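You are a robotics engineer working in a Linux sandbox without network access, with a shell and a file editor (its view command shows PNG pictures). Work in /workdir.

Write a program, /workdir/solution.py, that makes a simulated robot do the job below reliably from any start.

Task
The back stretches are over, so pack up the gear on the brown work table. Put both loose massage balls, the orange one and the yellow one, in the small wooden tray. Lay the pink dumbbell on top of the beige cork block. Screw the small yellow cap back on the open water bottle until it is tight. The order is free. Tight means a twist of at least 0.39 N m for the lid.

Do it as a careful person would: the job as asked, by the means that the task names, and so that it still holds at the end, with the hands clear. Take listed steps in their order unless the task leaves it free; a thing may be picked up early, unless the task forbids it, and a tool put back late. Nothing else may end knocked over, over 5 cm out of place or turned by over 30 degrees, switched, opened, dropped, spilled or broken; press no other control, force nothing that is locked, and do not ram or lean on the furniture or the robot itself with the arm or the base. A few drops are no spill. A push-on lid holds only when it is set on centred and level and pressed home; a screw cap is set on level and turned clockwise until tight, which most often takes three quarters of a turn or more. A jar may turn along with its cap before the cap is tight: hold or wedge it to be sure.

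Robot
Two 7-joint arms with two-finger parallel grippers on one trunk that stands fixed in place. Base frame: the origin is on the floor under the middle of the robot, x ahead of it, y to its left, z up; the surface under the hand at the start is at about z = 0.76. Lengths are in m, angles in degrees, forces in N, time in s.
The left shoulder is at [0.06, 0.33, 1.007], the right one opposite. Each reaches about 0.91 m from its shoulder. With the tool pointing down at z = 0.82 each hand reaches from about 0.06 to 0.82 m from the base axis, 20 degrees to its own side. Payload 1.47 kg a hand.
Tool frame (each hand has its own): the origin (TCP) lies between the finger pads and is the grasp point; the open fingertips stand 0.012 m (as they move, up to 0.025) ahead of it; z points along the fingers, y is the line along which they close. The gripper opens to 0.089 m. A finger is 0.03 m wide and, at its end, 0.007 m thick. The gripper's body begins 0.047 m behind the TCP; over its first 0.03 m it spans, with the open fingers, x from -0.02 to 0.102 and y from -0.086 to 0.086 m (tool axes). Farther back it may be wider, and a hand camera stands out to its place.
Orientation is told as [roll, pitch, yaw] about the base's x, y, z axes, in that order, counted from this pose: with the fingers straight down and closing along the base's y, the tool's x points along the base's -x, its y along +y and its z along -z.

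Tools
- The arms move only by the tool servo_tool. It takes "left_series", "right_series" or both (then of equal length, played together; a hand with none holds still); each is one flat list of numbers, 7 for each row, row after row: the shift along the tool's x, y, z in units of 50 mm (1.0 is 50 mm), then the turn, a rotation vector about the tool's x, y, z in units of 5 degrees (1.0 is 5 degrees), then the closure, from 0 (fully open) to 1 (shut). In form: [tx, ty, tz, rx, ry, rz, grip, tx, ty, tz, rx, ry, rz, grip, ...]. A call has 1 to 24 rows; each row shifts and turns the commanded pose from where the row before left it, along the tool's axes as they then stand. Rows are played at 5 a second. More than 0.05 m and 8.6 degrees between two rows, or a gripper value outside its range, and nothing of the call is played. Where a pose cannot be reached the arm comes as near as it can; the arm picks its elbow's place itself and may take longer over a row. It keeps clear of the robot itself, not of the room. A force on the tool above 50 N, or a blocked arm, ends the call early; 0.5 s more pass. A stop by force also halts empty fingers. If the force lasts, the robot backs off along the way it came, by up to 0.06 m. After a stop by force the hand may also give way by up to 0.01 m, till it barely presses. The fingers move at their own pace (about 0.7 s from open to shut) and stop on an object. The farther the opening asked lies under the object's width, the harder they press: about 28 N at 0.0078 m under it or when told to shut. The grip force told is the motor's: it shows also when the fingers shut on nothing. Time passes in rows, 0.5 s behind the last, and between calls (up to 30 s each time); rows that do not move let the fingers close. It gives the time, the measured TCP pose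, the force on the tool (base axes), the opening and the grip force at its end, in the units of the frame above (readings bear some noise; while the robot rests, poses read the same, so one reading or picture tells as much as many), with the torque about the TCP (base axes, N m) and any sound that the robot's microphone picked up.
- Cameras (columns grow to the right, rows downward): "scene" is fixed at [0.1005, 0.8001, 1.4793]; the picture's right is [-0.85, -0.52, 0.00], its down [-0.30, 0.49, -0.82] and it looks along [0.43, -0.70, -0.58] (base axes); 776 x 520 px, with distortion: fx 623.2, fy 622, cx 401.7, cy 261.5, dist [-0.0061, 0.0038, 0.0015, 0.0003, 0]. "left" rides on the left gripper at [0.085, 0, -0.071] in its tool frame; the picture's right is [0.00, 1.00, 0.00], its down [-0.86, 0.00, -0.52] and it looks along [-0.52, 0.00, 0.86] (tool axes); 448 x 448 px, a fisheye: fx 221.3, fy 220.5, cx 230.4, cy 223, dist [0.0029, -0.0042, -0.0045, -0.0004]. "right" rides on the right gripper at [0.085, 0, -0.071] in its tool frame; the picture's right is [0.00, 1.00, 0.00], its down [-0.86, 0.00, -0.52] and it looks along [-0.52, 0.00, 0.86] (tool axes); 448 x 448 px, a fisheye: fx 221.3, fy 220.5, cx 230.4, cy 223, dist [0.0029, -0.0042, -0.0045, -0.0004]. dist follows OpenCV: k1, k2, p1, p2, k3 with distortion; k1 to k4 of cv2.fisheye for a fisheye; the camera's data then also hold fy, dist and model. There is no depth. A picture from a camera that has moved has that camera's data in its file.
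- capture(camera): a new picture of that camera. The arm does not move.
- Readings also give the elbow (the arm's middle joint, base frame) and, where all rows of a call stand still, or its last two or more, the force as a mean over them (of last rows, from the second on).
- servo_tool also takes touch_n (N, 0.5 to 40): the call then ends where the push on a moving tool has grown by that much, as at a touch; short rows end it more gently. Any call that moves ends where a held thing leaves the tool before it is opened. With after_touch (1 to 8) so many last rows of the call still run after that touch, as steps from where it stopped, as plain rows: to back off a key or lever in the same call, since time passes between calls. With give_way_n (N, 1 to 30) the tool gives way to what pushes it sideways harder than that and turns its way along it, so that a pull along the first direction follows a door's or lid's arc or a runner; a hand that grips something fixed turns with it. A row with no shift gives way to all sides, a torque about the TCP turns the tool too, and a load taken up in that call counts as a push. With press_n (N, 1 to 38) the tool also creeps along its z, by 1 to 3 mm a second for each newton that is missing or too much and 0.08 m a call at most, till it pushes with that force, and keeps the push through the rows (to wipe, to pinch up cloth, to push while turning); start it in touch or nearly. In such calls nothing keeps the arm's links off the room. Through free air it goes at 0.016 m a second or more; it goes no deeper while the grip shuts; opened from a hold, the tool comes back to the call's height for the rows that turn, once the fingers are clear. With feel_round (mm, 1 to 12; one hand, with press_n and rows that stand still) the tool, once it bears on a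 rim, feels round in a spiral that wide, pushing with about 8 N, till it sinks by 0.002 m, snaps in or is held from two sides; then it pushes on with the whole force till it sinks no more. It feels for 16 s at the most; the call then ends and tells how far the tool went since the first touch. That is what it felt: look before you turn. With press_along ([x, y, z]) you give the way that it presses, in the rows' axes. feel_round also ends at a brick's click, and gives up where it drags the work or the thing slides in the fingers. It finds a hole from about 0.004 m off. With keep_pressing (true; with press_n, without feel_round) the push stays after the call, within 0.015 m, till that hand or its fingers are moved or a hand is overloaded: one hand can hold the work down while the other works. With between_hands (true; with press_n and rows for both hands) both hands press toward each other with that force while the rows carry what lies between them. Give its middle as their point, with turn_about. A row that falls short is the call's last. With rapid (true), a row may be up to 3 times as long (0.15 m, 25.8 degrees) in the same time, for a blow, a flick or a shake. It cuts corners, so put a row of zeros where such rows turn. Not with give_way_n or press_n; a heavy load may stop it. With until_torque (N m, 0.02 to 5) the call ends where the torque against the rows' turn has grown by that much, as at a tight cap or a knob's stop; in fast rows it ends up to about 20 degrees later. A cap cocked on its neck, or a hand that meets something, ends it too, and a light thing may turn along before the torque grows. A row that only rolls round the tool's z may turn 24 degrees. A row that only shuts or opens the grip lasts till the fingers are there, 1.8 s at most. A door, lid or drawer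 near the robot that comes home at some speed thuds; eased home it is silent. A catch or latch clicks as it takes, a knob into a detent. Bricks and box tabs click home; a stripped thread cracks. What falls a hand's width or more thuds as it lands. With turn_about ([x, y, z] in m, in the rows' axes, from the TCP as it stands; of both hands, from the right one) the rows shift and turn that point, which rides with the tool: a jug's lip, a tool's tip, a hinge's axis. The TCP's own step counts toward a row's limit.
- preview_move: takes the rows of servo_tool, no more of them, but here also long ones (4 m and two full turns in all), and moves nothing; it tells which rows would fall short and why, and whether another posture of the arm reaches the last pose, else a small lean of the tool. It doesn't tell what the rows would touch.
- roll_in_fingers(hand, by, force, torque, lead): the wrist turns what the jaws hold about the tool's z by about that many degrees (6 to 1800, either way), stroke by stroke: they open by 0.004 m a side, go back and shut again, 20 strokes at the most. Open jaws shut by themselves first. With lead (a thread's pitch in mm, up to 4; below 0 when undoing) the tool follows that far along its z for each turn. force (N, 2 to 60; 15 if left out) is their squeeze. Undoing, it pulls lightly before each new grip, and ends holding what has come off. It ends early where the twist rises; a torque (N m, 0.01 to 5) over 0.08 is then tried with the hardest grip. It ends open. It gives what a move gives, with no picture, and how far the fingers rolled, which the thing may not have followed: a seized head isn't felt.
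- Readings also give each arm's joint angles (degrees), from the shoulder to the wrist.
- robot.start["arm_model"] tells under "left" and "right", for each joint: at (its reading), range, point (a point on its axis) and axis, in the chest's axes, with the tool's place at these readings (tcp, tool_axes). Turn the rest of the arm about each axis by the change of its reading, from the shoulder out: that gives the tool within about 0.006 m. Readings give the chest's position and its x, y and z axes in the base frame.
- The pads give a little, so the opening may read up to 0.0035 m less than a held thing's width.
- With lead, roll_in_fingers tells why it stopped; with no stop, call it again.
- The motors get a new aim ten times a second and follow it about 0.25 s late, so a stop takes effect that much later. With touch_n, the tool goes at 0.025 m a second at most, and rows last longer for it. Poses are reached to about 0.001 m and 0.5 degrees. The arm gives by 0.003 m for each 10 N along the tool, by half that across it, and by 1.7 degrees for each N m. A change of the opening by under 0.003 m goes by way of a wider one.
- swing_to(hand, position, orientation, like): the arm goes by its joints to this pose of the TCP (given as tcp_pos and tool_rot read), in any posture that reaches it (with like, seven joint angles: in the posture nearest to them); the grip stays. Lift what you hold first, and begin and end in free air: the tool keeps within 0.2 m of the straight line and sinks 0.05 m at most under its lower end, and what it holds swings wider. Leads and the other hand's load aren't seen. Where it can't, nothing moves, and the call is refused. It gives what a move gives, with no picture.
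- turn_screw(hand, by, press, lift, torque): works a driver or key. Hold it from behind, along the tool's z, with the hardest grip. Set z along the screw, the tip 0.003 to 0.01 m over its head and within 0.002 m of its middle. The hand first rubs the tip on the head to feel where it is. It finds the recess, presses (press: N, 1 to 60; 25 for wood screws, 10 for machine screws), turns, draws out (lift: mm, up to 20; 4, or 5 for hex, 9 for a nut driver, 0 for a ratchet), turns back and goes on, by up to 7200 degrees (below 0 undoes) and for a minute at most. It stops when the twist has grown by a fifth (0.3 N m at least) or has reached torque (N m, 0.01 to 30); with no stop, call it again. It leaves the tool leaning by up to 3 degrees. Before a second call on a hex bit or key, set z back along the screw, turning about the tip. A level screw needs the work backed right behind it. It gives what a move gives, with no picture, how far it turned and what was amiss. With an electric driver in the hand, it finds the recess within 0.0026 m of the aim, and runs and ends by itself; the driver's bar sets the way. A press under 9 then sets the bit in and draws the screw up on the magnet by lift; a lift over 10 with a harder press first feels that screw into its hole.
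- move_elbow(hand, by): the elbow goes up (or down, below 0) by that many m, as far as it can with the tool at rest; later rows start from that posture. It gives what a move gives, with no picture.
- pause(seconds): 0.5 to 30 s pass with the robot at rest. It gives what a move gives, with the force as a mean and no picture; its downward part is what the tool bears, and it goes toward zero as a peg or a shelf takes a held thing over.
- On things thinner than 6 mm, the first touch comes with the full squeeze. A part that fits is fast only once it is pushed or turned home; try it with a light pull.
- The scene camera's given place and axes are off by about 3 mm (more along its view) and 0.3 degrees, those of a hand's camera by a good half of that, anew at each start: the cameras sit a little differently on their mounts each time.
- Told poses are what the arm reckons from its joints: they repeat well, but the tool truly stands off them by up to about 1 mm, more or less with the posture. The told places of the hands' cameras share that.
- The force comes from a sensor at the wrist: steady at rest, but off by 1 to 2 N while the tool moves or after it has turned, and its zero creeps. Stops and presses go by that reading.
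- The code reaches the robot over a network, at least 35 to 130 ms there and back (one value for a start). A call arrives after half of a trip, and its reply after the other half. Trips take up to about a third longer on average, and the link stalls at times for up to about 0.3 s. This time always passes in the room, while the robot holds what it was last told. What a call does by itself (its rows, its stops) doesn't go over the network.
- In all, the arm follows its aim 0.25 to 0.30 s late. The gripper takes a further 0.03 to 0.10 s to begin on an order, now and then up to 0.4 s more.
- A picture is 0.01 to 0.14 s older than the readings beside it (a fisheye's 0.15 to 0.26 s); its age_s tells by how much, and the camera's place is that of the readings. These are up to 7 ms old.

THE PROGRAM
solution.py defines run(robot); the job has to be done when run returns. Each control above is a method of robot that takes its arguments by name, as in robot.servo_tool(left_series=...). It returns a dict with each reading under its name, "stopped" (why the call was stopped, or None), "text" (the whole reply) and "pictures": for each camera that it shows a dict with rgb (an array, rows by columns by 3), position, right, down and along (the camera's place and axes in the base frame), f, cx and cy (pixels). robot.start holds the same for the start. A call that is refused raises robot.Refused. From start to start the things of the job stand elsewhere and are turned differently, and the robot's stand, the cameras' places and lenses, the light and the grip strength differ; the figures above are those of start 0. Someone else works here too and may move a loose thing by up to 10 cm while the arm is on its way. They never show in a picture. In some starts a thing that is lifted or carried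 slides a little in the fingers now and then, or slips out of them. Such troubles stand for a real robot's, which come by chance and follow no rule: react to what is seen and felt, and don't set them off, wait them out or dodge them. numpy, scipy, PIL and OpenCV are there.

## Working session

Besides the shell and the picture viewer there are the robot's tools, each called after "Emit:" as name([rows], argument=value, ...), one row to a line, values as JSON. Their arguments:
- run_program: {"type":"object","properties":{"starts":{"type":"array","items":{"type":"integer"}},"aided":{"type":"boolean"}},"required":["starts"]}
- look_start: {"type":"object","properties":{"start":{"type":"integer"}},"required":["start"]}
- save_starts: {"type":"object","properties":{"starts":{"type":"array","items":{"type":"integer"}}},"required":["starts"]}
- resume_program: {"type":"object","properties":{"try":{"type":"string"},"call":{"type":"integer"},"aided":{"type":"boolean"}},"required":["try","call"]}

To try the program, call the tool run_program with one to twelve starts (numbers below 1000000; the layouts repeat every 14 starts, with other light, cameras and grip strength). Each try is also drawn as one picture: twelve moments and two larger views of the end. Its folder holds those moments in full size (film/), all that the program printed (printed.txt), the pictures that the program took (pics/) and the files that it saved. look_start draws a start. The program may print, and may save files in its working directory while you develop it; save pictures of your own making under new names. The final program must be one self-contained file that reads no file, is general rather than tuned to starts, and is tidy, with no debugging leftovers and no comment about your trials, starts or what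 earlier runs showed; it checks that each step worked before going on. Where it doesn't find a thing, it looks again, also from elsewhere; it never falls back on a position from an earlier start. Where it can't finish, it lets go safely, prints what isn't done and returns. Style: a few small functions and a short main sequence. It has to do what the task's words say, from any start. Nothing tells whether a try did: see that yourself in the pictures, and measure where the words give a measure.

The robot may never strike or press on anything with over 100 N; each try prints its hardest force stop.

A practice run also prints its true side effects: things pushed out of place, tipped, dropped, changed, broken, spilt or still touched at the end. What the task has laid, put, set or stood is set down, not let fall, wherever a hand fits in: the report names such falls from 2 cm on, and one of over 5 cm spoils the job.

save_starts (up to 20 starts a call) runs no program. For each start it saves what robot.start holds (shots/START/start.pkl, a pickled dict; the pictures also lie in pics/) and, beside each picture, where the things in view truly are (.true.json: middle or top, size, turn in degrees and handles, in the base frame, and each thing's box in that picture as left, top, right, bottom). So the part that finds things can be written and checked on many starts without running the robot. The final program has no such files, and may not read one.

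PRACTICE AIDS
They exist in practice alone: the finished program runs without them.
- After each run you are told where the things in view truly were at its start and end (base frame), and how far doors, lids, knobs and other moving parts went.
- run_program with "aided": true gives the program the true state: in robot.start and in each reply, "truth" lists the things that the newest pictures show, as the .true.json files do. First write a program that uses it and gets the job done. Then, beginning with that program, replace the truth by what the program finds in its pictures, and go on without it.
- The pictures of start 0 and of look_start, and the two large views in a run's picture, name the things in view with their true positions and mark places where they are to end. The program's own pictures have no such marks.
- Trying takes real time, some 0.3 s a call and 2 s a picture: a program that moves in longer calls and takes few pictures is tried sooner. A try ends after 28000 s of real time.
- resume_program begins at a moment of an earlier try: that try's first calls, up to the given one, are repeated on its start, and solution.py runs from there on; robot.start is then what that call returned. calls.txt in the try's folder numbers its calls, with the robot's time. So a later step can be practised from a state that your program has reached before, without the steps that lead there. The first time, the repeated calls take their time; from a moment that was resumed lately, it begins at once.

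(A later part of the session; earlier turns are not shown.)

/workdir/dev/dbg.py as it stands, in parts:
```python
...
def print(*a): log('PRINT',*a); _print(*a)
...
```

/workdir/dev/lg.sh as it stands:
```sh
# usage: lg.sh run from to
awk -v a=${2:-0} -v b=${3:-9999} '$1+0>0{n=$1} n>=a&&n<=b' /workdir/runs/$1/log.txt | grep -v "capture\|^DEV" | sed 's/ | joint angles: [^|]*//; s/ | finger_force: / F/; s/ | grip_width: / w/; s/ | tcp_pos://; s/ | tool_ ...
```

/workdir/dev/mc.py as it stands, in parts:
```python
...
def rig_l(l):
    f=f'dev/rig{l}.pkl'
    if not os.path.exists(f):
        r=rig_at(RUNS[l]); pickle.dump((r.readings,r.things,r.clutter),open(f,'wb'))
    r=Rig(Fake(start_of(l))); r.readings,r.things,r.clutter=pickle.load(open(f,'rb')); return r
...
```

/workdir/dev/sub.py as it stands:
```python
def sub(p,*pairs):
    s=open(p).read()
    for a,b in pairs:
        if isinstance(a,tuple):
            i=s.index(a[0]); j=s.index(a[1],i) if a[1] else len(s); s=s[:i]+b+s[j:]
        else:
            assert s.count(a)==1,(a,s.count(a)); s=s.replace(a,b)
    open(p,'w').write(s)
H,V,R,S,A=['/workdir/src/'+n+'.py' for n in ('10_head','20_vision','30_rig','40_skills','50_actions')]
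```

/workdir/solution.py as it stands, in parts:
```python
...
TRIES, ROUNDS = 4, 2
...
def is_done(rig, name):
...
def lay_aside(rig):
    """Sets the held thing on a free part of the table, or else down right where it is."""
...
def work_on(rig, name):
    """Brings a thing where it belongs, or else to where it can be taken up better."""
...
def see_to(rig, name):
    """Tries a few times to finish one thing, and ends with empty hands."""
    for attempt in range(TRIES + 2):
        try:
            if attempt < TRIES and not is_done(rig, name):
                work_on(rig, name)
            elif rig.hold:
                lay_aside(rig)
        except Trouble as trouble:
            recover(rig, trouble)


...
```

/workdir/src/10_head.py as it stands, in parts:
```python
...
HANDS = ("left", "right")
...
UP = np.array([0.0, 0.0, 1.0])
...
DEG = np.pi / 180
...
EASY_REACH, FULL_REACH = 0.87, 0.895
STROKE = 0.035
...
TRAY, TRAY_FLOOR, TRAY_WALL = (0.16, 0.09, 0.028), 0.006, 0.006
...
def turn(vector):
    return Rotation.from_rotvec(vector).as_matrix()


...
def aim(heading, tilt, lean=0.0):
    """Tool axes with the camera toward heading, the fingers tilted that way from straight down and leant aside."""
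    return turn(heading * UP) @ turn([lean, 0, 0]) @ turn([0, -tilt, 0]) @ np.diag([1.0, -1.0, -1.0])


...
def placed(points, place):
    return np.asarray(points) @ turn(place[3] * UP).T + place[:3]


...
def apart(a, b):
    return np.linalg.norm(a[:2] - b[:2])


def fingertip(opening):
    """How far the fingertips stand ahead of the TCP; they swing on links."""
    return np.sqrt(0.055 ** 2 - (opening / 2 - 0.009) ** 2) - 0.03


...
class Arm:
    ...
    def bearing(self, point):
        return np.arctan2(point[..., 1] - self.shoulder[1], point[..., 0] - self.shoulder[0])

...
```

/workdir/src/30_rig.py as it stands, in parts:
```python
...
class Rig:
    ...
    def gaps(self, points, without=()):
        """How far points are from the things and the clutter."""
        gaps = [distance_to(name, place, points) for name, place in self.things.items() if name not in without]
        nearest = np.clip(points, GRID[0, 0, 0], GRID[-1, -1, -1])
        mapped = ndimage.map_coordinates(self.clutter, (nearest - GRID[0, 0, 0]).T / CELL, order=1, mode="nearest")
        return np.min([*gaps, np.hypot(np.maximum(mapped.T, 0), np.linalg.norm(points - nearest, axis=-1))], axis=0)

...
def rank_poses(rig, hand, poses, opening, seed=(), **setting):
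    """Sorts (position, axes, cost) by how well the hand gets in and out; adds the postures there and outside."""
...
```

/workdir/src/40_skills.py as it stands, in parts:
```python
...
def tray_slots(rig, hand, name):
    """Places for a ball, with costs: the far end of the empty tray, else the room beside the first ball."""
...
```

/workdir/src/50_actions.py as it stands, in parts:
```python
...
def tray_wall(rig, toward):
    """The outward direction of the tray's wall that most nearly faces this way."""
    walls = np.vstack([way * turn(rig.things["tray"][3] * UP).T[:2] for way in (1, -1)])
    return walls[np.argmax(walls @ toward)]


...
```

```bash
cd /workdir && cat > /tmp/t3.py <<'EOF'
exec(open('dev/mc.py').read().split("def moved")[0])
def moved(rig,name,rg):
    home=rig.things[name]
    for _ in range(200):
        a=rg.uniform(0,6.28); p=home+np.r_[rg.uniform(.05,.1)*np.array([np.cos(a),np.sin(a)]),0,rg.uniform(-.1,.1)]
        pts=placed(np.mgrid[-0.5:0.5:9j, -0.5:0.5:5j, 1:2].T * TRAY, p).reshape(-1,3)
        if rig.gaps(pts,[name]).min()>0: return p
    return home
def hooks(rig, wall, way, offs, tmax):
    tray = rig.things["tray"]
    along=np.cross(UP,wall); half=abs(along @ turn(tray[3] * UP)) @ TRAY / 2-0.022
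    mid = tray[:3] + (abs(wall @ turn(tray[3] * UP)) @ TRAY / 2 -0.017) * wall + 0.022 * UP
    hand = min(HANDS, key=lambda hand: apart(rig.arms[hand].shoulder, mid)); poses=[]
    for off,tilt in product(offs,np.radians(range(20,tmax,2))):
        e=mid+off*half*along; axes=aim(rig.arms[hand].bearing(e),tilt); poses.append((e + axes @ (0.015, 0, -fingertip(0)), axes, tilt+3*abs(off)))
    return rank_poses(rig, hand, poses, 0.0, without=["tray"])
def sim(rig,offs,tmax):
    for left in reversed(range(6)):
        reach,hand=min((apart(rig.arms[hand].shoulder, slot), hand) for hand in HANDS for slot, _ in tray_slots(rig, hand, 'orange ball')[:1])
        tray=rig.things['tray']; wall=tray_wall(rig, rig.arms[hand].shoulder - tray[:3])
        swept = placed(np.mgrid[-0.5:0.5:9j, -0.5:0.5:5j, 1:2].T * TRAY, tray) + STROKE * wall
        free = rig.gaps(swept, ["tray"]).min() > 0.005
        if reach>EASY_REACH and left and free and hooks(rig,wall,1,offs,tmax): rig.things['tray']=tray+[*(0.027*wall),0]
        else: return 'ok%d'%(5-left) if reach<FULL_REACH else 'blocked' if not free else 'nohook' if left else 'strokes'
from collections import Counter
def one(a):
    l,offs,low,tmax=a
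    rig=rig_l(l); home=rig.things['tray'].copy(); rg=np.random.default_rng(1); c=Counter()
    for h in HANDS: rig.arms[h].low[5]=low*DEG
    for k in range(100):
        rig.things['tray']=home; rig.things['tray']=moved(rig,'tray',rg); c[sim(rig,offs,tmax)]+=1
    return a,sorted(c.items())
if __name__=='__main__':
  with Pool(2) as p:
    for r in p.imap(one,[(l,*v) for l in (0,11) for v in (((0,),12,49),((-1,-.5,0,.5,1),12,49),((-1,-.5,0,.5,1),-10,57))]): print(r,flush=True)
EOF
time timeout 500 python3 /tmp/t3.py; for r in 252 266 235 280 249 277; do echo == $r; sh dev/lg.sh 032_start$r 0 200 | grep "FIT tray\|PRINT\|touch_n': 12" | cut -c1-110 | head -24; done | head -90
```

```text
((0, (0,), 12, 49), [('blocked', 4), ('nohook', 39), ('ok0', 44), ('ok1', 7), ('ok2', 6)])
((0, (-1, -0.5, 0, 0.5, 1), 12, 49), [('blocked', 4), ('nohook', 33), ('ok0', 44), ('ok1', 7), ('ok2', 8), ('ok3', 4)])
((0, (-1, -0.5, 0, 0.5, 1), -10, 57), [('blocked', 4), ('nohook', 25), ('ok0', 44), ('ok1', 7), ('ok2', 8), ('ok3', 8), ('ok4', 4)])
((11, (0,), 12, 49), [('ok0', 57), ('ok1', 20), ('ok2', 16), ('ok3', 4), ('ok4', 3)])
((11, (-1, -0.5, 0, 0.5, 1), 12, 49), [('ok0', 57), ('ok1', 20), ('ok2', 16), ('ok3', 4), ('ok4', 3)])
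((11, (-1, -0.5, 0, 0.5, 1), -10, 57), [('ok0', 57), ('ok1', 20), ('ok2', 16), ('ok3', 4), ('ok4', 3)])
== 252
 FIT tray [ 0.8917 -0.0298 0.76 1.5803] 0.84 err [ 1.7 -1.8 0. ] -0.5
 FIT tray [ 0.9325 -0.0691 0.76 1.7406] 0.83 err [-0.5 0.9 0. ] 6.7
PRINT Looking again,since the tray is not where it was.
PRINT Looking again,since the tray has no room within reach for the orange ball.
PRINT Looking again,since the tray has no room within reach for the orange ball.
PRINT Looking again,since the tray has no room within reach for the orange ball.
PRINT Looking again,since the tray has no room within reach for the yellow ball.
PRINT Looking again,since the tray has no room within reach for the yellow ball.
PRINT Looking again,since the tray has no room within reach for the yellow ball.
PRINT Looking again,since the tray has no room within reach for the yellow ball.
== 266
 FIT tray [ 0.8906 -0.026 0.76 1.5847] 0.87 err [0.6 2. 0. ] -0.2
 FIT tray [ 0.8428 -0.0556 0.76 0.9978] 0.13 err [36.8 21.4 0. ] -33.8
PRINT Looking again,since the tray is not where it was.
 FIT tray [ 0.806 -0.0751 0.76 1.6005] 0.82 err [0. 1.9 0. ] 0.7
 FIT tray [ 0.8056 -0.0735 0.76 1.6063] 0.74 err [-0.4 1.5 0. ] 0.0
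 FIT tray [ 0.8049 -0.0745 0.76 1.5944] 0.84 err [-1.1 0.5 0. ] -0.6
 FIT tray [ 0.7984 -0.0757 0.76 1.5897] 0.55 err [-0.6 0.3 0. ] -0.9
PRINT The gear is packed up.
== 235
 FIT tray [ 0.8988 -0.0491 0.76 2.8052] 0.86 err [ 0.8 -0.1 0. ] -0.3
 FIT tray [ 0.8508 -0.0487 0.76 2.8407] 0.58 err [ 31.8 -10.7 0. ] 0.8
PRINT Looking again,since the tray is not where it was.
 FIT tray [ 0.82 -0.0346 0.76 2.7953] 0.85 err [1. 3.4 0. ] -1.8
 FIT tray [ 0.8226 -0.04 0.76 2.8272] 0.65 err [ 0.6 -1. 0. ] -0.0
 FIT tray [ 0.8222 -0.0399 0.76 2.822 ] 0.79 err [ 0.2 -0.9 0. ] -0.3
 FIT tray [ 0.8182 -0.0448 0.76 2.8236] 0.53 err [0.2 0.2 0. ] -0.2
PRINT The gear is packed up.
== 280
 FIT tray [ 0.8902 -0.0297 0.76 1.5743] 0.8 err [ 0.2 -1.7 0. ] -0.8
 FIT tray [ 0.8896 -0.0288 0.76 1.5876] 0.8 err [-0.4 -0.8 0. ] -0.0
27 sv right {'touch_n': 12} 2 @44.7 [0.8233,-0.0305,0.8101] [0.6,40.0,-159.5] f [-0.2,0.1,0.1] t [0.01,-0.02,-
 FIT tray [ 0.8584 -0.0305 0.76 1.5624] 0.79 err [ 0.4 -1.5 0. ] -0.5
 FIT tray [ 0.8604 -0.031 0.76 1.5831] 0.81 err [ 2.4 -2. 0. ] 0.7
 FIT tray [ 0.8582 -0.0277 0.76 1.5199] 0.64 err [0.2 1.3 0. ] -2.9
 FIT tray [ 0.8599 -0.0325 0.76 1.5659] 0.81 err [ 1.9 -3.5 0. ] -0.3
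 FIT tray [ 0.8576 -0.0338 0.76 1.5535] 0.53 err [ 1.6 -2.8 0. ] -1.0
 FIT tray [ 0.857 -0.03 0.76 1.5702] 0.51 err [1. 1. 0.] -0.0
146 sv right {'touch_n': 12} 2 @269.1 [0.8134,-0.0282,0.7961] [0.3,22.2,-156.6] f [-0.1,-0.1,-0.1] t [0.02,-0.
 FIT tray [ 0.8822 -0.031 0.76 1.5108] 0.46 err [0.2 2. 0. ] -1.4
PRINT The gear is packed up.
== 249
 FIT tray [ 0.8954 -0.0462 0.76 2.8055] 0.87 err [-2.6 2.8 0. ] -0.3
 FIT tray [ 0.8964 -0.047 0.76 2.8076] 0.84 err [-1.6 2. 0. ] -0.1
27 sv right {'touch_n': 12} 2 @45.3 [0.8023,-0.0144,0.8099] [-0.3,33.8,-158.2] f [0.1,0.1,0.2] t [-0.01,0.0,-0
 FIT tray [ 0.8638 -0.0337 0.76 2.8201] 0.87 err [-2.2 3.3 0. ] -0.4
 FIT tray [ 0.864 -0.0345 0.76 2.8268] 0.88 err [-2. 2.5 0. ] -0.0
 FIT tray [ 0.8641 -0.0345 0.76 2.8228] 0.85 err [-1.9 2.5 0. ] -0.3
42 sv right {'touch_n': 12} 2 @66.7 [0.7725,-0.0032,0.811] [0.4,27.8,-156.8] f [0.6,-0.3,0.0] t [0.01,-0.01,0.
 FIT tray [ 0.833 -0.022 0.76 2.8445] 0.87 err [-2. 3. 0.] 1.0
 FIT tray [ 0.8336 -0.0192 0.76 2.81 ] 0.86 err [-1.4 5.8 0. ] -1.0
 FIT tray [ 0.8343 -0.0222 0.76 2.8356] 0.7 err [-1.7 2.8 0. ] 0.5
 FIT tray [ 0.833 -0.0214 0.76 2.826 ] 0.83 err [-3. 3.6 0. ] -0.1
 FIT tray [ 0.8308 -0.0252 0.76 2.8369] 0.61 err [-2.2 2.8 0. ] 0.5
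 FIT tray [ 0.8325 -0.0275 0.76 2.8339] 0.59 err [-0.5 0.5 0. ] 0.4
162 sv left {'touch_n': 12} 2 @284.6 [0.7621,-0.0056,0.7965] [0.0,20.0,153.7] f [-0.7,0.0,0.1] t [0.02,0.02,0.
 FIT tray [ 0.8599 -0.0358 0.76 2.8191] 0.57 err [-0.1 1.2 0. ] -0.5
 FIT tray [ 0.8601 -0.0362 0.76 2.8198] 0.58 err [0.1 0.8 0. ] -0.4
177 sv left {'touch_n': 12} 2 @308.4 [0.7871,-0.0135,0.797] [-0.2,20.1,154.1] f [-1.3,1.1,0.5] t [-0.04,-0.02,
 FIT tray [ 0.8843 -0.045 0.76 2.8157] 0.52 err [-0.7 1. 0. ] -0.7
PRINT The gear is packed up.
== 277
 FIT tray [ 0.8991 -0.0488 0.76 2.8075] 0.87 err [1.1 0.2 0. ] -0.1
 FIT tray [ 0.8996 -0.0493 0.76 2.8126] 0.85 err [ 1.6 -0.3 0. ] 0.1
27 sv right {'touch_n': 12} 2 @46.8 [0.805,-0.0167,0.8102] [-0.2,34.0,-158.4] f [0.4,-0.3,1.1] t [-0.03,0.02,-
 FIT tray [ 0.8707 -0.0377 0.76 2.825 ] 0.86 err [1.7 0.3 0. ] -0.1
 FIT tray [ 0.8715 -0.0387 0.76 2.8167] 0.87 err [ 2.5 -0.7 0. ] -0.6
 FIT tray [ 0.8697 -0.0381 0.76 2.8255] 0.85 err [ 0.7 -0.1 0. ] -0.1
42 sv right {'touch_n': 12} 2 @72.2 [0.7786,-0.0075,0.8101] [-0.1,30.1,-158.0] f [0.0,0.1,0.0] t [-0.01,-0.06,
 FIT tray [ 0.8435 -0.028 0.76 2.8334] 0.86 err [ 2.5 -0. 0. ] 0.3
 FIT tray [ 0.8432 -0.0254 0.76 2.7984] 0.86 err [2.2 2.6 0. ] -1.7
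 FIT tray [ 0.8464 -0.0302 0.76 2.8337] 0.67 err [ 1.4 -0.2 0. ] 0.4
 FIT tray [ 0.8462 -0.0292 0.76 2.8297] 0.82 err [1.2 0.8 0. ] 0.1
 FIT tray [ 0.8433 -0.0321 0.76 2.8228] 0.58 err [0.3 0.9 0. ] -0.3
 FIT tray [ 0.8414 -0.0315 0.76 2.8255] 0.62 err [-1.6 1.5 0. ] -0.1
158 sv left {'touch_n': 12} 2 @282.6 [0.7719,-0.0089,0.7973] [0.3,19.7,154.3] f [-1.2,0.0,0.1] t [0.04,-0.03,0
 FIT tray [ 0.8678 -0.0403 0.76 2.8135] 0.58 err [-1.2 1.7 0. ] 0.2
 FIT tray [ 0.8708 -0.0415 0.76 2.8103] 0.56 err [1.8 0.5 0. ] 0.0
173 sv right {'touch_n': 12} 2 @307.4 [0.8,-0.0133,0.7973] [0.0,20.3,-155.1] f [-0.8,0.7,0.1] t [0.07,0.04,0.0
 FIT tray [ 0.8948 -0.0519 0.76 2.7844] 0.55 err [1.8 0.1 0. ] 0.5
PRINT The gear is packed up.
real	0m13.113s
user	0m20.046s
sys	0m0.226s
```

```bash
cd /workdir && cat > /tmp/e.py <<'EOF'
exec(open('dev/sub.py').read())
sub(A,('''            if attempt < TRIES and not is_done(rig, name):
                work_on(rig, name)
            elif rig.hold:
                lay_aside(rig)
''','''            if rig.hold and (attempt >= TRIES or rig.hold.name != name):
                lay_aside(rig)
            elif attempt < TRIES and not is_done(rig, name):
                work_on(rig, name)
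'''))
EOF
python3 /tmp/e.py; cat src/*.py > solution.py; cp solution.py dev/sol_v2.py; python3 -m pyflakes solution.py 2>&1 | head; python3 -c "import solution"; awk 'length>120' solution.py; wc -l solution.py; grep -n -B3 -A1 "^# -----" solution.py | cat -A | grep -c '^[0-9]*-\$$'; grep -n "open(\|pickle\|truth\|signal" solution.py
```

```text
python3.13: No module named pyflakes
1172 solution.py
30
```

Emit:
run_program(starts=[300,301,302,303,304,305,306,307,308,309,310,311])

```text
start 300: the program ran to its end; ended at 224 s after 139 calls; force stops 0; side effects: none; picture: runs/033_start300/film.png
truly, at the start (base frame, m): massage ball middle [0.502, 0.071, 0.791], turned -177.0 degrees; wooden tray middle [0.687, -0.01, 0.774], turned 163.0 degrees; massage ball middle [0.558, -0.421, 0.791], turned 87.0 degrees; dumbbell middle [0.825, 0.325, 0.785], turned 54.0 degrees; cork block middle [0.489, 0.306, 0.798], turned 128.0 degrees; water bottle middle [0.405, -0.258, 0.866], turned 161.0 degrees; timer start button middle [0.383, -0.428, 0.83], slid to -0.0 (shut 0.0, open 0.002); timer dial middle [0.453, -0.428, 0.843], turned to 0.0 degrees (shut 0.0, open 240.0); lid middle [0.52, -0.22, 0.766], turned -90.0 degrees; hold timer middle [0.42, -0.43, 0.795], turned 180.0 degrees
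truly, at the end (base frame, m): massage ball middle [0.728, -0.02, 0.797], turned 163.0 degrees; wooden tray middle [0.689, -0.01, 0.774], turned 163.0 degrees; massage ball middle [0.66, 0.0, 0.797], turned 114.0 degrees; dumbbell middle [0.492, 0.305, 0.861], turned -142.0 degrees; cork block middle [0.489, 0.306, 0.798], turned 128.0 degrees; water bottle middle [0.405, -0.257, 0.866], turned 165.0 degrees; lid middle [0.405, -0.257, 0.97], turned 82.0 degrees; timer dial middle [0.453, -0.428, 0.843], turned to 0.0 degrees (shut 0.0, open 240.0); timer start button middle [0.383, -0.428, 0.83], slid to -0.0 (shut 0.0, open 0.002); hold timer middle [0.42, -0.43, 0.795], turned 180.0 degrees; massager power button middle [0.48, -0.58, 0.821], slid to -0.0 (shut 0.0, open 0.002); right massage head middle [0.413, -0.625, 0.832], turned to 0.0 degrees (shut 0.0, open 360.0); left massage head middle [0.541, -0.625, 0.832], turned to -0.0 degrees (shut 0.0, open 360.0); back massager middle [0.48, -0.62, 0.79], turned 180.0 degrees
truly, parts that move: timer start button slides from 0 (shut) to 2 (open) mm: -0 at the start, -0 to -0 on the way, -0 at the end; timer dial turns from 0 (shut) to 240 (open) degrees: 0 at the start, 0 to 0 on the way, 0 at the end; massager power button slides from 0 (shut) to 2 (open) mm: -0 at the start, -0 to -0 on the way, -0 at the end; right massage head turns from 0 (shut) to 360 (open) degrees: 0 at the start, 0 to 0 on the way, 0 at the end; left massage head turns from 0 (shut) to 360 (open) degrees: -0 at the start, -0 to -0 on the way, -0 at the end
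The gear is packed up.

start 301: the program ran to its end; ended at 267 s after 159 calls; force stops 0; side effects: none; picture: runs/033_start301/film.png
truly, at the start (base frame, m): massage ball middle [0.43, -0.176, 0.791], turned -65.0 degrees; wooden tray middle [0.735, -0.047, 0.774], turned -21.0 degrees; massage ball middle [0.787, -0.374, 0.791], turned 27.0 degrees; dumbbell middle [0.688, 0.244, 0.785], turned 24.0 degrees; cork block middle [0.461, 0.294, 0.798], turned 130.0 degrees; water bottle middle [0.533, 0.078, 0.866], turned -174.0 degrees; lid middle [0.52, -0.22, 0.766], turned -90.0 degrees; timer dial middle [0.453, -0.428, 0.843], turned to 0.0 degrees (shut 0.0, open 240.0); timer start button middle [0.383, -0.428, 0.83], slid to -0.0 (shut 0.0, open 0.002)
truly, at the end (base frame, m): massage ball middle [0.77, -0.063, 0.797], turned -55.0 degrees; wooden tray middle [0.735, -0.051, 0.774], turned -20.0 degrees; massage ball middle [0.7, -0.036, 0.797], turned 37.0 degrees; dumbbell middle [0.462, 0.293, 0.861], turned 40.0 degrees; cork block middle [0.461, 0.294, 0.798], turned 130.0 degrees; water bottle middle [0.534, 0.079, 0.866], turned -174.0 degrees; timer dial middle [0.453, -0.428, 0.843], turned to 0.0 degrees (shut 0.0, open 240.0); timer start button middle [0.383, -0.428, 0.83], slid to -0.0 (shut 0.0, open 0.002); hold timer middle [0.42, -0.43, 0.795], turned 180.0 degrees; lid middle [0.534, 0.079, 0.97], turned -57.0 degrees; massager power button middle [0.48, -0.58, 0.821], slid to -0.0 (shut 0.0, open 0.002); right massage head middle [0.413, -0.625, 0.832], turned to 0.0 degrees (shut 0.0, open 360.0); left massage head middle [0.541, -0.625, 0.832], turned to -0.0 degrees (shut 0.0, open 360.0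); back massager middle [0.48, -0.62, 0.79], turned 180.0 degrees
truly, parts that move: timer dial turns from 0 (shut) to 240 (open) degrees: 0 at the start, 0 to 0 on the way, 0 at the end; timer start button slides from 0 (shut) to 2 (open) mm: -0 at the start, -0 to -0 on the way, -0 at the end; massager power button slides from 0 (shut) to 2 (open) mm: -0 at the start, -0 to -0 on the way, -0 at the end; right massage head turns from 0 (shut) to 360 (open) degrees: 0 at the start, 0 to 0 on the way, 0 at the end; left massage head turns from 0 (shut) to 360 (open) degrees: -0 at the start, -0 to -0 on the way, -0 at the end
Looking again, since the dumbbell is not where it was.
The gear is packed up.

start 302: the program ran to its end; ended at 265 s after 160 calls; force stops 0; side effects: none; picture: runs/033_start302/film.png
truly, at the start (base frame, m): massage ball middle [0.424, -0.197, 0.791], turned -10.0 degrees; wooden tray middle [0.619, -0.009, 0.774], turned -115.0 degrees; massage ball middle [0.858, -0.173, 0.791], turned 114.0 degrees; dumbbell middle [0.816, 0.272, 0.785], turned 122.0 degrees; cork block middle [0.552, 0.303, 0.798], turned -173.0 degrees; water bottle middle [0.403, 0.017, 0.866], turned -39.0 degrees; lid middle [0.52, -0.22, 0.766], turned -90.0 degrees; timer start button middle [0.383, -0.428, 0.83], slid to -0.0 (shut 0.0, open 0.002); timer dial middle [0.453, -0.428, 0.843], turned to 0.0 degrees (shut 0.0, open 240.0); hold timer middle [0.42, -0.43, 0.795], turned 180.0 degrees
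truly, at the end (base frame, m): massage ball middle [0.604, -0.042, 0.797], turned 10.0 degrees; wooden tray middle [0.62, -0.009, 0.774], turned -115.0 degrees; massage ball middle [0.635, 0.023, 0.797], turned 146.0 degrees; dumbbell middle [0.551, 0.301, 0.861], turned 97.0 degrees; cork block middle [0.552, 0.303, 0.798], turned -173.0 degrees; water bottle middle [0.404, 0.018, 0.866], turned -38.0 degrees; timer dial middle [0.453, -0.428, 0.843], turned to 0.0 degrees (shut 0.0, open 240.0); timer start button middle [0.383, -0.428, 0.83], slid to -0.0 (shut 0.0, open 0.002); hold timer middle [0.42, -0.43, 0.795], turned 180.0 degrees; massager power button middle [0.48, -0.58, 0.821], slid to -0.0 (shut 0.0, open 0.002); right massage head middle [0.413, -0.625, 0.832], turned to 0.0 degrees (shut 0.0, open 360.0); left massage head middle [0.541, -0.625, 0.832], turned to -0.0 degrees (shut 0.0, open 360.0); lid middle [0.404, 0.018, 0.97], turned -28.0 degrees; back massager middle [0.48, -0.62, 0.79], turned 180.0 degrees
truly, parts that move: timer start button slides from 0 (shut) to 2 (open) mm: -0 at the start, -0 to -0 on the way, -0 at the end; timer dial turns from 0 (shut) to 240 (open) degrees: 0 at the start, 0 to 0 on the way, 0 at the end; massager power button slides from 0 (shut) to 2 (open) mm: -0 at the start, -0 to -0 on the way, -0 at the end; right massage head turns from 0 (shut) to 360 (open) degrees: 0 at the start, 0 to 0 on the way, 0 at the end; left massage head turns from 0 (shut) to 360 (open) degrees: -0 at the start, -0 to -0 on the way, -0 at the end
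Looking again, since the dumbbell is not where it was.
The gear is packed up.

start 303: the program ran to its end; ended at 232 s after 133 calls; force stops 0; side effects: none; picture: runs/033_start303/film.png
truly, at the start (base frame, m): massage ball middle [0.438, 0.016, 0.791], turned 27.0 degrees; wooden tray middle [0.853, -0.168, 0.774], turned 164.0 degrees; massage ball middle [0.695, -0.024, 0.791], turned -105.0 degrees; dumbbell middle [0.616, 0.121, 0.785], turned -15.0 degrees; cork block middle [0.394, 0.304, 0.798], turned 96.0 degrees; water bottle middle [0.451, -0.16, 0.866], turned 99.0 degrees; timer start button middle [0.383, -0.378, 0.83], slid to -0.0 (shut 0.0, open 0.002); timer dial middle [0.453, -0.378, 0.843], turned to 0.0 degrees (shut 0.0, open 240.0); hold timer middle [0.42, -0.38, 0.795], turned 180.0 degrees; lid middle [0.52, -0.17, 0.766], turned -90.0 degrees
truly, at the end (base frame, m): massage ball middle [0.887, -0.184, 0.797], turned -20.0 degrees; wooden tray middle [0.853, -0.175, 0.774], turned 164.0 degrees; massage ball middle [0.815, -0.165, 0.797], turned -166.0 degrees; dumbbell middle [0.394, 0.305, 0.861], turned 6.0 degrees; cork block middle [0.394, 0.304, 0.798], turned 96.0 degrees; water bottle middle [0.45, -0.16, 0.866], turned 99.0 degrees; lid middle [0.45, -0.16, 0.97], turned -96.0 degrees; timer dial middle [0.453, -0.378, 0.843], turned to 0.0 degrees (shut 0.0, open 240.0); timer start button middle [0.383, -0.378, 0.83], slid to -0.0 (shut 0.0, open 0.002); hold timer middle [0.42, -0.38, 0.795], turned 180.0 degrees; massager power button middle [0.48, -0.53, 0.821], slid to -0.0 (shut 0.0, open 0.002); right massage head middle [0.413, -0.575, 0.832], turned to 0.0 degrees (shut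 0.0, open 360.0); left massage head middle [0.541, -0.575, 0.832], turned to -0.0 degrees (shut 0.0, open 360.0); back massager middle [0.48, -0.57, 0.79], turned 180.0 degrees
truly, parts that move: timer start button slides from 0 (shut) to 2 (open) mm: -0 at the start, -0 to -0 on the way, -0 at the end; timer dial turns from 0 (shut) to 240 (open) degrees: 0 at the start, 0 to 0 on the way, 0 at the end; massager power button slides from 0 (shut) to 2 (open) mm: -0 at the start, -0 to -0 on the way, -0 at the end; right massage head turns from 0 (shut) to 360 (open) degrees: 0 at the start, 0 to 0 on the way, 0 at the end; left massage head turns from 0 (shut) to 360 (open) degrees: -0 at the start, -0 to -0 on the way, -0 at the end
The gear is packed up.

start 304: the program ran to its end; ended at 274 s after 162 calls; force stops 0; side effects: none; picture: runs/033_start304/film.png
truly, at the start (base frame, m): massage ball middle [0.443, -0.231, 0.791], turned 159.0 degrees; wooden tray middle [0.629, -0.044, 0.774], turned -99.0 degrees; massage ball middle [0.835, -0.288, 0.791], turned 42.0 degrees; dumbbell middle [0.788, 0.261, 0.785], turned -103.0 degrees; cork block middle [0.456, 0.152, 0.798], turned -12.0 degrees; water bottle middle [0.637, -0.253, 0.866], turned 89.0 degrees; timer start button middle [0.383, -0.428, 0.83], slid to -0.0 (shut 0.0, open 0.002); timer dial middle [0.453, -0.428, 0.843], turned to 0.0 degrees (shut 0.0, open 240.0); lid middle [0.52, -0.22, 0.766], turned -90.0 degrees; hold timer middle [0.42, -0.43, 0.795], turned 180.0 degrees
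truly, at the end (base frame, m): massage ball middle [0.635, -0.005, 0.797], turned -179.0 degrees; wooden tray middle [0.629, -0.044, 0.774], turned -99.0 degrees; massage ball middle [0.622, -0.08, 0.797], turned 108.0 degrees; dumbbell middle [0.455, 0.156, 0.861], turned -102.0 degrees; cork block middle [0.456, 0.152, 0.798], turned -12.0 degrees; water bottle middle [0.637, -0.253, 0.866], turned 89.0 degrees; timer dial middle [0.453, -0.428, 0.843], turned to 0.0 degrees (shut 0.0, open 240.0); lid middle [0.637, -0.253, 0.97], turned -45.0 degrees; timer start button middle [0.383, -0.428, 0.83], slid to -0.0 (shut 0.0, open 0.002); hold timer middle [0.42, -0.43, 0.795], turned 180.0 degrees; massager power button middle [0.48, -0.58, 0.821], slid to -0.0 (shut 0.0, open 0.002); right massage head middle [0.413, -0.625, 0.832], turned to 0.0 degrees (shut 0.0, open 360.0); left massage head middle [0.541, -0.625, 0.832], turned to -0.0 degrees (shut 0.0, open 360.0); back massager middle [0.48, -0.62, 0.79], turned 180.0 degrees
truly, parts that move: timer start button slides from 0 (shut) to 2 (open) mm: -0 at the start, -0 to -0 on the way, -0 at the end; timer dial turns from 0 (shut) to 240 (open) degrees: 0 at the start, 0 to 0 on the way, 0 at the end; massager power button slides from 0 (shut) to 2 (open) mm: -0 at the start, -0 to -0 on the way, -0 at the end; right massage head turns from 0 (shut) to 360 (open) degrees: 0 at the start, 0 to 0 on the way, 0 at the end; left massage head turns from 0 (shut) to 360 (open) degrees: -0 at the start, -0 to -0 on the way, -0 at the end
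Looking again, since the dumbbell is not where it was.
The gear is packed up.

start 305: the program ran to its end; ended at 367 s after 222 calls; force stops 0; side effects: none; picture: runs/033_start305/film.png
truly, at the start (base frame, m): massage ball middle [0.517, -0.077, 0.791], turned -166.0 degrees; wooden tray middle [0.898, -0.049, 0.774], turned 161.0 degrees; massage ball middle [0.495, -0.291, 0.791], turned -96.0 degrees; dumbbell middle [0.684, -0.073, 0.785], turned -127.0 degrees; cork block middle [0.523, 0.098, 0.798], turned 169.0 degrees; water bottle middle [0.591, -0.341, 0.866], turned 46.0 degrees; timer dial middle [0.453, -0.428, 0.843], turned to 0.0 degrees (shut 0.0, open 240.0); timer start button middle [0.383, -0.428, 0.83], slid to -0.0 (shut 0.0, open 0.002); hold timer middle [0.42, -0.43, 0.795], turned 180.0 degrees; lid middle [0.52, -0.22, 0.766], turned -90.0 degrees
truly, at the end (base frame, m): massage ball middle [0.922, -0.06, 0.797], turned 129.0 degrees; wooden tray middle [0.89, -0.052, 0.774], turned 159.0 degrees; massage ball middle [0.852, -0.038, 0.797], turned 165.0 degrees; dumbbell middle [0.521, 0.095, 0.861], turned -101.0 degrees; cork block middle [0.523, 0.098, 0.798], turned 169.0 degrees; water bottle middle [0.591, -0.341, 0.866], turned 49.0 degrees; lid middle [0.591, -0.341, 0.97], turned 87.0 degrees; timer dial middle [0.453, -0.428, 0.843], turned to 0.0 degrees (shut 0.0, open 240.0); timer start button middle [0.383, -0.428, 0.83], slid to -0.0 (shut 0.0, open 0.002); hold timer middle [0.42, -0.43, 0.795], turned 180.0 degrees; massager power button middle [0.48, -0.58, 0.821], slid to -0.0 (shut 0.0, open 0.002); right massage head middle [0.413, -0.625, 0.832], turned to 0.0 degrees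 (shut 0.0, open 360.0); left massage head middle [0.541, -0.625, 0.832], turned to -0.0 degrees (shut 0.0, open 360.0); back massager middle [0.48, -0.62, 0.79], turned 180.0 degrees
truly, parts that move: timer dial turns from 0 (shut) to 240 (open) degrees: 0 at the start, 0 to 0 on the way, 0 at the end; timer start button slides from 0 (shut) to 2 (open) mm: -0 at the start, -0 to -0 on the way, -0 at the end; left massage head turns from 0 (shut) to 360 (open) degrees: -0 at the start, -0 to -0 on the way, -0 at the end; massager power button slides from 0 (shut) to 2 (open) mm: -0 at the start, -0 to -0 on the way, -0 at the end; right massage head turns from 0 (shut) to 360 (open) degrees: 0 at the start, 0 to 0 on the way, 0 at the end
Looking again, since the dumbbell is not where it was.
The gear is packed up.

start 306: the program ran to its end; ended at 225 s after 134 calls; force stops 0; side effects: none; picture: runs/033_start306/film.png
truly, at the start (base frame, m): massage ball middle [0.602, -0.146, 0.791], turned -142.0 degrees; wooden tray middle [0.759, -0.106, 0.774], turned -81.0 degrees; massage ball middle [0.824, -0.245, 0.791], turned -73.0 degrees; dumbbell middle [0.736, 0.313, 0.785], turned -54.0 degrees; cork block middle [0.481, 0.287, 0.798], turned -16.0 degrees; water bottle middle [0.462, -0.136, 0.866], turned 176.0 degrees; lid middle [0.52, -0.22, 0.766], turned -90.0 degrees; timer start button middle [0.383, -0.428, 0.83], slid to -0.0 (shut 0.0, open 0.002); timer dial middle [0.453, -0.428, 0.843], turned to 0.0 degrees (shut 0.0, open 240.0); hold timer middle [0.42, -0.43, 0.795], turned 180.0 degrees
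truly, at the end (base frame, m): massage ball middle [0.753, -0.068, 0.797], turned -132.0 degrees; wooden tray middle [0.758, -0.105, 0.774], turned -81.0 degrees; massage ball middle [0.763, -0.142, 0.797], turned -79.0 degrees; dumbbell middle [0.48, 0.29, 0.861], turned -106.0 degrees; cork block middle [0.481, 0.287, 0.798], turned -16.0 degrees; water bottle middle [0.462, -0.136, 0.866], turned 176.0 degrees; timer dial middle [0.453, -0.428, 0.843], turned to 0.0 degrees (shut 0.0, open 240.0); lid middle [0.462, -0.136, 0.97], turned -74.0 degrees; timer start button middle [0.383, -0.428, 0.83], slid to -0.0 (shut 0.0, open 0.002); hold timer middle [0.42, -0.43, 0.795], turned 180.0 degrees; massager power button middle [0.48, -0.58, 0.821], slid to -0.0 (shut 0.0, open 0.002); right massage head middle [0.413, -0.625, 0.832], turned to 0.0 degrees (shut 0.0, open 360.0); left massage head middle [0.541, -0.625, 0.832], turned to -0.0 degrees (shut 0.0, open 360.0); back massager middle [0.48, -0.62, 0.79], turned 180.0 degrees
truly, parts that move: timer start button slides from 0 (shut) to 2 (open) mm: -0 at the start, -0 to -0 on the way, -0 at the end; timer dial turns from 0 (shut) to 240 (open) degrees: 0 at the start, 0 to 0 on the way, 0 at the end; massager power button slides from 0 (shut) to 2 (open) mm: -0 at the start, -0 to -0 on the way, -0 at the end; right massage head turns from 0 (shut) to 360 (open) degrees: 0 at the start, 0 to 0 on the way, 0 at the end; left massage head turns from 0 (shut) to 360 (open) degrees: -0 at the start, -0 to -0 on the way, -0 at the end
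The gear is packed up.

start 307: the program ran to its end; ended at 235 s after 134 calls; force stops 0; side effects: none; picture: runs/033_start307/film.png
truly, at the start (base frame, m): massage ball middle [0.426, 0.014, 0.791], turned 122.0 degrees; wooden tray middle [0.686, -0.184, 0.774], turned -111.0 degrees; massage ball middle [0.792, -0.332, 0.791], turned 89.0 degrees; dumbbell middle [0.754, 0.236, 0.785], turned 159.0 degrees; cork block middle [0.504, 0.325, 0.798], turned -103.0 degrees; water bottle middle [0.483, -0.21, 0.866], turned -108.0 degrees; timer start button middle [0.433, -0.378, 0.83], slid to -0.0 (shut 0.0, open 0.002); timer dial middle [0.503, -0.378, 0.843], turned to 0.0 degrees (shut 0.0, open 240.0)
truly, at the end (base frame, m): massage ball middle [0.703, -0.148, 0.797], turned 85.0 degrees; wooden tray middle [0.687, -0.183, 0.774], turned -111.0 degrees; massage ball middle [0.673, -0.216, 0.797], turned 128.0 degrees; dumbbell middle [0.505, 0.326, 0.861], turned -13.0 degrees; cork block middle [0.504, 0.325, 0.798], turned -103.0 degrees; water bottle middle [0.483, -0.211, 0.866], turned -106.0 degrees; lid middle [0.483, -0.211, 0.97], turned 69.0 degrees; timer dial middle [0.503, -0.378, 0.843], turned to 0.0 degrees (shut 0.0, open 240.0); timer start button middle [0.433, -0.378, 0.83], slid to -0.0 (shut 0.0, open 0.002); hold timer middle [0.47, -0.38, 0.795], turned 180.0 degrees; right massage head middle [0.463, -0.575, 0.832], turned to 0.0 degrees (shut 0.0, open 360.0); massager power button middle [0.53, -0.53, 0.821], slid to -0.0 (shut 0.0, open 0.002); left massage head middle [0.591, -0.575, 0.832], turned to -0.0 degrees (shut 0.0, open 360.0); back massager middle [0.53, -0.57, 0.79], turned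 180.0 degrees
truly, parts that move: timer start button slides from 0 (shut) to 2 (open) mm: -0 at the start, -0 to -0 on the way, -0 at the end; timer dial turns from 0 (shut) to 240 (open) degrees: 0 at the start, 0 to 0 on the way, 0 at the end; right massage head turns from 0 (shut) to 360 (open) degrees: 0 at the start, 0 to 0 on the way, 0 at the end; left massage head turns from 0 (shut) to 360 (open) degrees: -0 at the start, -0 to -0 on the way, -0 at the end; massager power button slides from 0 (shut) to 2 (open) mm: -0 at the start, -0 to -0 on the way, -0 at the end
The gear is packed up.

start 308: the program ran to its end; ended at 368 s after 214 calls; force stops 0; side effects: none; picture: runs/033_start308/film.png
truly, at the start (base frame, m): massage ball middle [0.437, 0.127, 0.791], turned 27.0 degrees; wooden tray middle [0.89, -0.028, 0.774], turned -89.0 degrees; massage ball middle [0.869, -0.224, 0.791], turned 93.0 degrees; dumbbell middle [0.701, 0.261, 0.785], turned 45.0 degrees; cork block middle [0.508, 0.328, 0.798], turned 95.0 degrees; water bottle middle [0.55, 0.086, 0.866], turned -107.0 degrees; timer dial middle [0.453, -0.378, 0.843], turned to 0.0 degrees (shut 0.0, open 240.0); timer start button middle [0.383, -0.378, 0.83], slid to -0.0 (shut 0.0, open 0.002); lid middle [0.52, -0.17, 0.766], turned -90.0 degrees; hold timer middle [0.42, -0.38, 0.795], turned 180.0 degrees
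truly, at the end (base frame, m): massage ball middle [0.857, 0.026, 0.797], turned 60.0 degrees; wooden tray middle [0.867, -0.013, 0.774], turned -71.0 degrees; massage ball middle [0.877, -0.045, 0.797], turned 144.0 degrees; dumbbell middle [0.512, 0.33, 0.861], turned 5.0 degrees; cork block middle [0.508, 0.328, 0.798], turned 95.0 degrees; water bottle middle [0.549, 0.087, 0.866], turned -107.0 degrees; timer dial middle [0.453, -0.378, 0.843], turned to 0.0 degrees (shut 0.0, open 240.0); timer start button middle [0.383, -0.378, 0.83], slid to -0.0 (shut 0.0, open 0.002); hold timer middle [0.42, -0.38, 0.795], turned 180.0 degrees; massager power button middle [0.48, -0.53, 0.821], slid to -0.0 (shut 0.0, open 0.002); right massage head middle [0.413, -0.575, 0.832], turned to 0.0 degrees (shut 0.0, open 360.0); lid middle [0.549, 0.087, 0.97], turned -69.0 degrees; left massage head middle [0.541, -0.575, 0.832], turned to -0.0 degrees (shut 0.0, open 360.0); back massager middle [0.48, -0.57, 0.79], turned 180.0 degrees
truly, parts that move: timer dial turns from 0 (shut) to 240 (open) degrees: 0 at the start, 0 to 0 on the way, 0 at the end; timer start button slides from 0 (shut) to 2 (open) mm: -0 at the start, -0 to -0 on the way, -0 at the end; massager power button slides from 0 (shut) to 2 (open) mm: -0 at the start, -0 to -0 on the way, -0 at the end; right massage head turns from 0 (shut) to 360 (open) degrees: 0 at the start, 0 to 0 on the way, 0 at the end; left massage head turns from 0 (shut) to 360 (open) degrees: -0 at the start, -0 to -0 on the way, -0 at the end
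Looking again, since the left hand did not arrive: stopped in row 11 (left hand): the held thing left the tool; the commanded pose is now the measured one.
The gear is packed up.

start 309: the program ran to its end; ended at 272 s after 163 calls; force stops 0; side effects: none; picture: runs/033_start309/film.png
truly, at the start (base frame, m): massage ball middle [0.543, -0.137, 0.791], turned 10.0 degrees; wooden tray middle [0.822, -0.168, 0.774], turned -60.0 degrees; massage ball middle [0.444, -0.289, 0.791], turned 7.0 degrees; dumbbell middle [0.806, 0.277, 0.785], turned -94.0 degrees; cork block middle [0.51, 0.219, 0.798], turned -45.0 degrees; water bottle middle [0.406, -0.105, 0.866], turned 35.0 degrees; timer start button middle [0.383, -0.478, 0.83], slid to -0.0 (shut 0.0, open 0.002); timer dial middle [0.453, -0.478, 0.843], turned to 0.0 degrees (shut 0.0, open 240.0); lid middle [0.52, -0.27, 0.766], turned -90.0 degrees
truly, at the end (base frame, m): massage ball middle [0.839, -0.202, 0.797], turned 41.0 degrees; wooden tray middle [0.819, -0.169, 0.774], turned -60.0 degrees; massage ball middle [0.799, -0.137, 0.797], turned -21.0 degrees; dumbbell middle [0.509, 0.222, 0.861], turned -135.0 degrees; cork block middle [0.51, 0.219, 0.798], turned -45.0 degrees; water bottle middle [0.408, -0.104, 0.866], turned 34.0 degrees; timer dial middle [0.453, -0.478, 0.843], turned to 0.0 degrees (shut 0.0, open 240.0); timer start button middle [0.383, -0.478, 0.83], slid to -0.0 (shut 0.0, open 0.002); lid middle [0.408, -0.104, 0.97], turned -93.0 degrees; hold timer middle [0.42, -0.48, 0.795], turned 180.0 degrees; massager power button middle [0.48, -0.63, 0.821], slid to -0.0 (shut 0.0, open 0.002); right massage head middle [0.413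, -0.675, 0.832], turned to 0.0 degrees (shut 0.0, open 360.0); left massage head middle [0.541, -0.675, 0.832], turned to -0.0 degrees (shut 0.0, open 360.0)
truly, parts that move: timer start button slides from 0 (shut) to 2 (open) mm: -0 at the start, -0 to -0 on the way, -0 at the end; timer dial turns from 0 (shut) to 240 (open) degrees: 0 at the start, 0 to 0 on the way, 0 at the end; massager power button slides from 0 (shut) to 2 (open) mm: -0 at the start, -0 to -0 on the way, -0 at the end; right massage head turns from 0 (shut) to 360 (open) degrees: 0 at the start, 0 to 0 on the way, 0 at the end; left massage head turns from 0 (shut) to 360 (open) degrees: -0 at the start, -0 to -0 on the way, -0 at the end
Looking again, since the dumbbell is not where it was.
The gear is packed up.

start 310: the program ran to its end; ended at 227 s after 133 calls; force stops 0; side effects: none; picture: runs/033_start310/film.png
truly, at the start (base frame, m): massage ball middle [0.734, -0.075, 0.791], turned 113.0 degrees; wooden tray middle [0.833, -0.282, 0.774], turned 174.0 degrees; massage ball middle [0.526, -0.08, 0.791], turned 120.0 degrees; dumbbell middle [0.516, 0.056, 0.785], turned -109.0 degrees; cork block middle [0.62, 0.259, 0.798], turned -29.0 degrees; water bottle middle [0.401, -0.115, 0.866], turned 91.0 degrees; timer start button middle [0.383, -0.428, 0.83], slid to -0.0 (shut 0.0, open 0.002); timer dial middle [0.453, -0.428, 0.843], turned to 0.0 degrees (shut 0.0, open 240.0); lid middle [0.52, -0.22, 0.766], turned -90.0 degrees; hold timer middle [0.42, -0.43, 0.795], turned 180.0 degrees
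truly, at the end (base frame, m): massage ball middle [0.87, -0.29, 0.797], turned 117.0 degrees; wooden tray middle [0.833, -0.283, 0.774], turned 171.0 degrees; massage ball middle [0.797, -0.279, 0.797], turned 52.0 degrees; dumbbell middle [0.621, 0.261, 0.861], turned -120.0 degrees; cork block middle [0.62, 0.259, 0.798], turned -29.0 degrees; water bottle middle [0.401, -0.115, 0.866], turned 90.0 degrees; timer dial middle [0.453, -0.428, 0.843], turned to 0.0 degrees (shut 0.0, open 240.0); timer start button middle [0.383, -0.428, 0.83], slid to -0.0 (shut 0.0, open 0.002); lid middle [0.401, -0.115, 0.97], turned -94.0 degrees; hold timer middle [0.42, -0.43, 0.795], turned 180.0 degrees; massager power button middle [0.48, -0.58, 0.821], slid to -0.0 (shut 0.0, open 0.002); right massage head middle [0.413, -0.625, 0.832], turned to 0.0 degrees (shut 0.0, open 360.0); left massage head middle [0.541, -0.625, 0.832], turned to -0.0 degrees (shut 0.0, open 360.0); back massager middle [0.48, -0.62, 0.79], turned 180.0 degrees
truly, parts that move: timer start button slides from 0 (shut) to 2 (open) mm: -0 at the start, -0 to -0 on the way, -0 at the end; timer dial turns from 0 (shut) to 240 (open) degrees: 0 at the start, 0 to 0 on the way, 0 at the end; massager power button slides from 0 (shut) to 2 (open) mm: -0 at the start, -0 to -0 on the way, -0 at the end; right massage head turns from 0 (shut) to 360 (open) degrees: 0 at the start, 0 to 0 on the way, 0 at the end; left massage head turns from 0 (shut) to 360 (open) degrees: -0 at the start, -0 to -0 on the way, -0 at the end
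The gear is packed up.

start 311: the program ran to its end; ended at 224 s after 133 calls; force stops 0; side effects: none; picture: runs/033_start311/film.png
truly, at the start (base frame, m): massage ball middle [0.405, -0.167, 0.791], turned -176.0 degrees; wooden tray middle [0.774, -0.109, 0.774], turned -137.0 degrees; massage ball middle [0.655, -0.373, 0.791], turned 29.0 degrees; dumbbell middle [0.832, 0.232, 0.785], turned -135.0 degrees; cork block middle [0.418, 0.217, 0.798], turned 88.0 degrees; water bottle middle [0.601, 0.072, 0.866], turned -97.0 degrees; lid middle [0.52, -0.22, 0.766], turned -90.0 degrees; timer start button middle [0.383, -0.428, 0.83], slid to -0.0 (shut 0.0, open 0.002); timer dial middle [0.453, -0.428, 0.843], turned to 0.0 degrees (shut 0.0, open 240.0); hold timer middle [0.42, -0.43, 0.795], turned 180.0 degrees
truly, at the end (base frame, m): massage ball middle [0.809, -0.085, 0.797], turned 134.0 degrees; wooden tray middle [0.774, -0.106, 0.774], turned -138.0 degrees; massage ball middle [0.747, -0.132, 0.797], turned 41.0 degrees; dumbbell middle [0.416, 0.218, 0.861], turned 178.0 degrees; cork block middle [0.418, 0.217, 0.798], turned 88.0 degrees; water bottle middle [0.601, 0.072, 0.866], turned -97.0 degrees; timer dial middle [0.453, -0.428, 0.843], turned to 0.0 degrees (shut 0.0, open 240.0); timer start button middle [0.383, -0.428, 0.83], slid to -0.0 (shut 0.0, open 0.002); hold timer middle [0.42, -0.43, 0.795], turned 180.0 degrees; massager power button middle [0.48, -0.58, 0.821], slid to -0.0 (shut 0.0, open 0.002); right massage head middle [0.413, -0.625, 0.832], turned to 0.0 degrees (shut 0.0, open 360.0); left massage head middle [0.541, -0.625, 0.832], turned to -0.0 degrees (shut 0.0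, open 360.0); lid middle [0.601, 0.072, 0.97], turned -61.0 degrees; back massager middle [0.48, -0.62, 0.79], turned 180.0 degrees
truly, parts that move: timer start button slides from 0 (shut) to 2 (open) mm: -0 at the start, -0 to -0 on the way, -0 at the end; timer dial turns from 0 (shut) to 240 (open) degrees: 0 at the start, 0 to 0 on the way, 0 at the end; massager power button slides from 0 (shut) to 2 (open) mm: -0 at the start, -0 to -0 on the way, -0 at the end; right massage head turns from 0 (shut) to 360 (open) degrees: 0 at the start, 0 to 0 on the way, 0 at the end; left massage head turns from 0 (shut) to 360 (open) degrees: -0 at the start, -0 to -0 on the way, -0 at the end
The gear is packed up.
```

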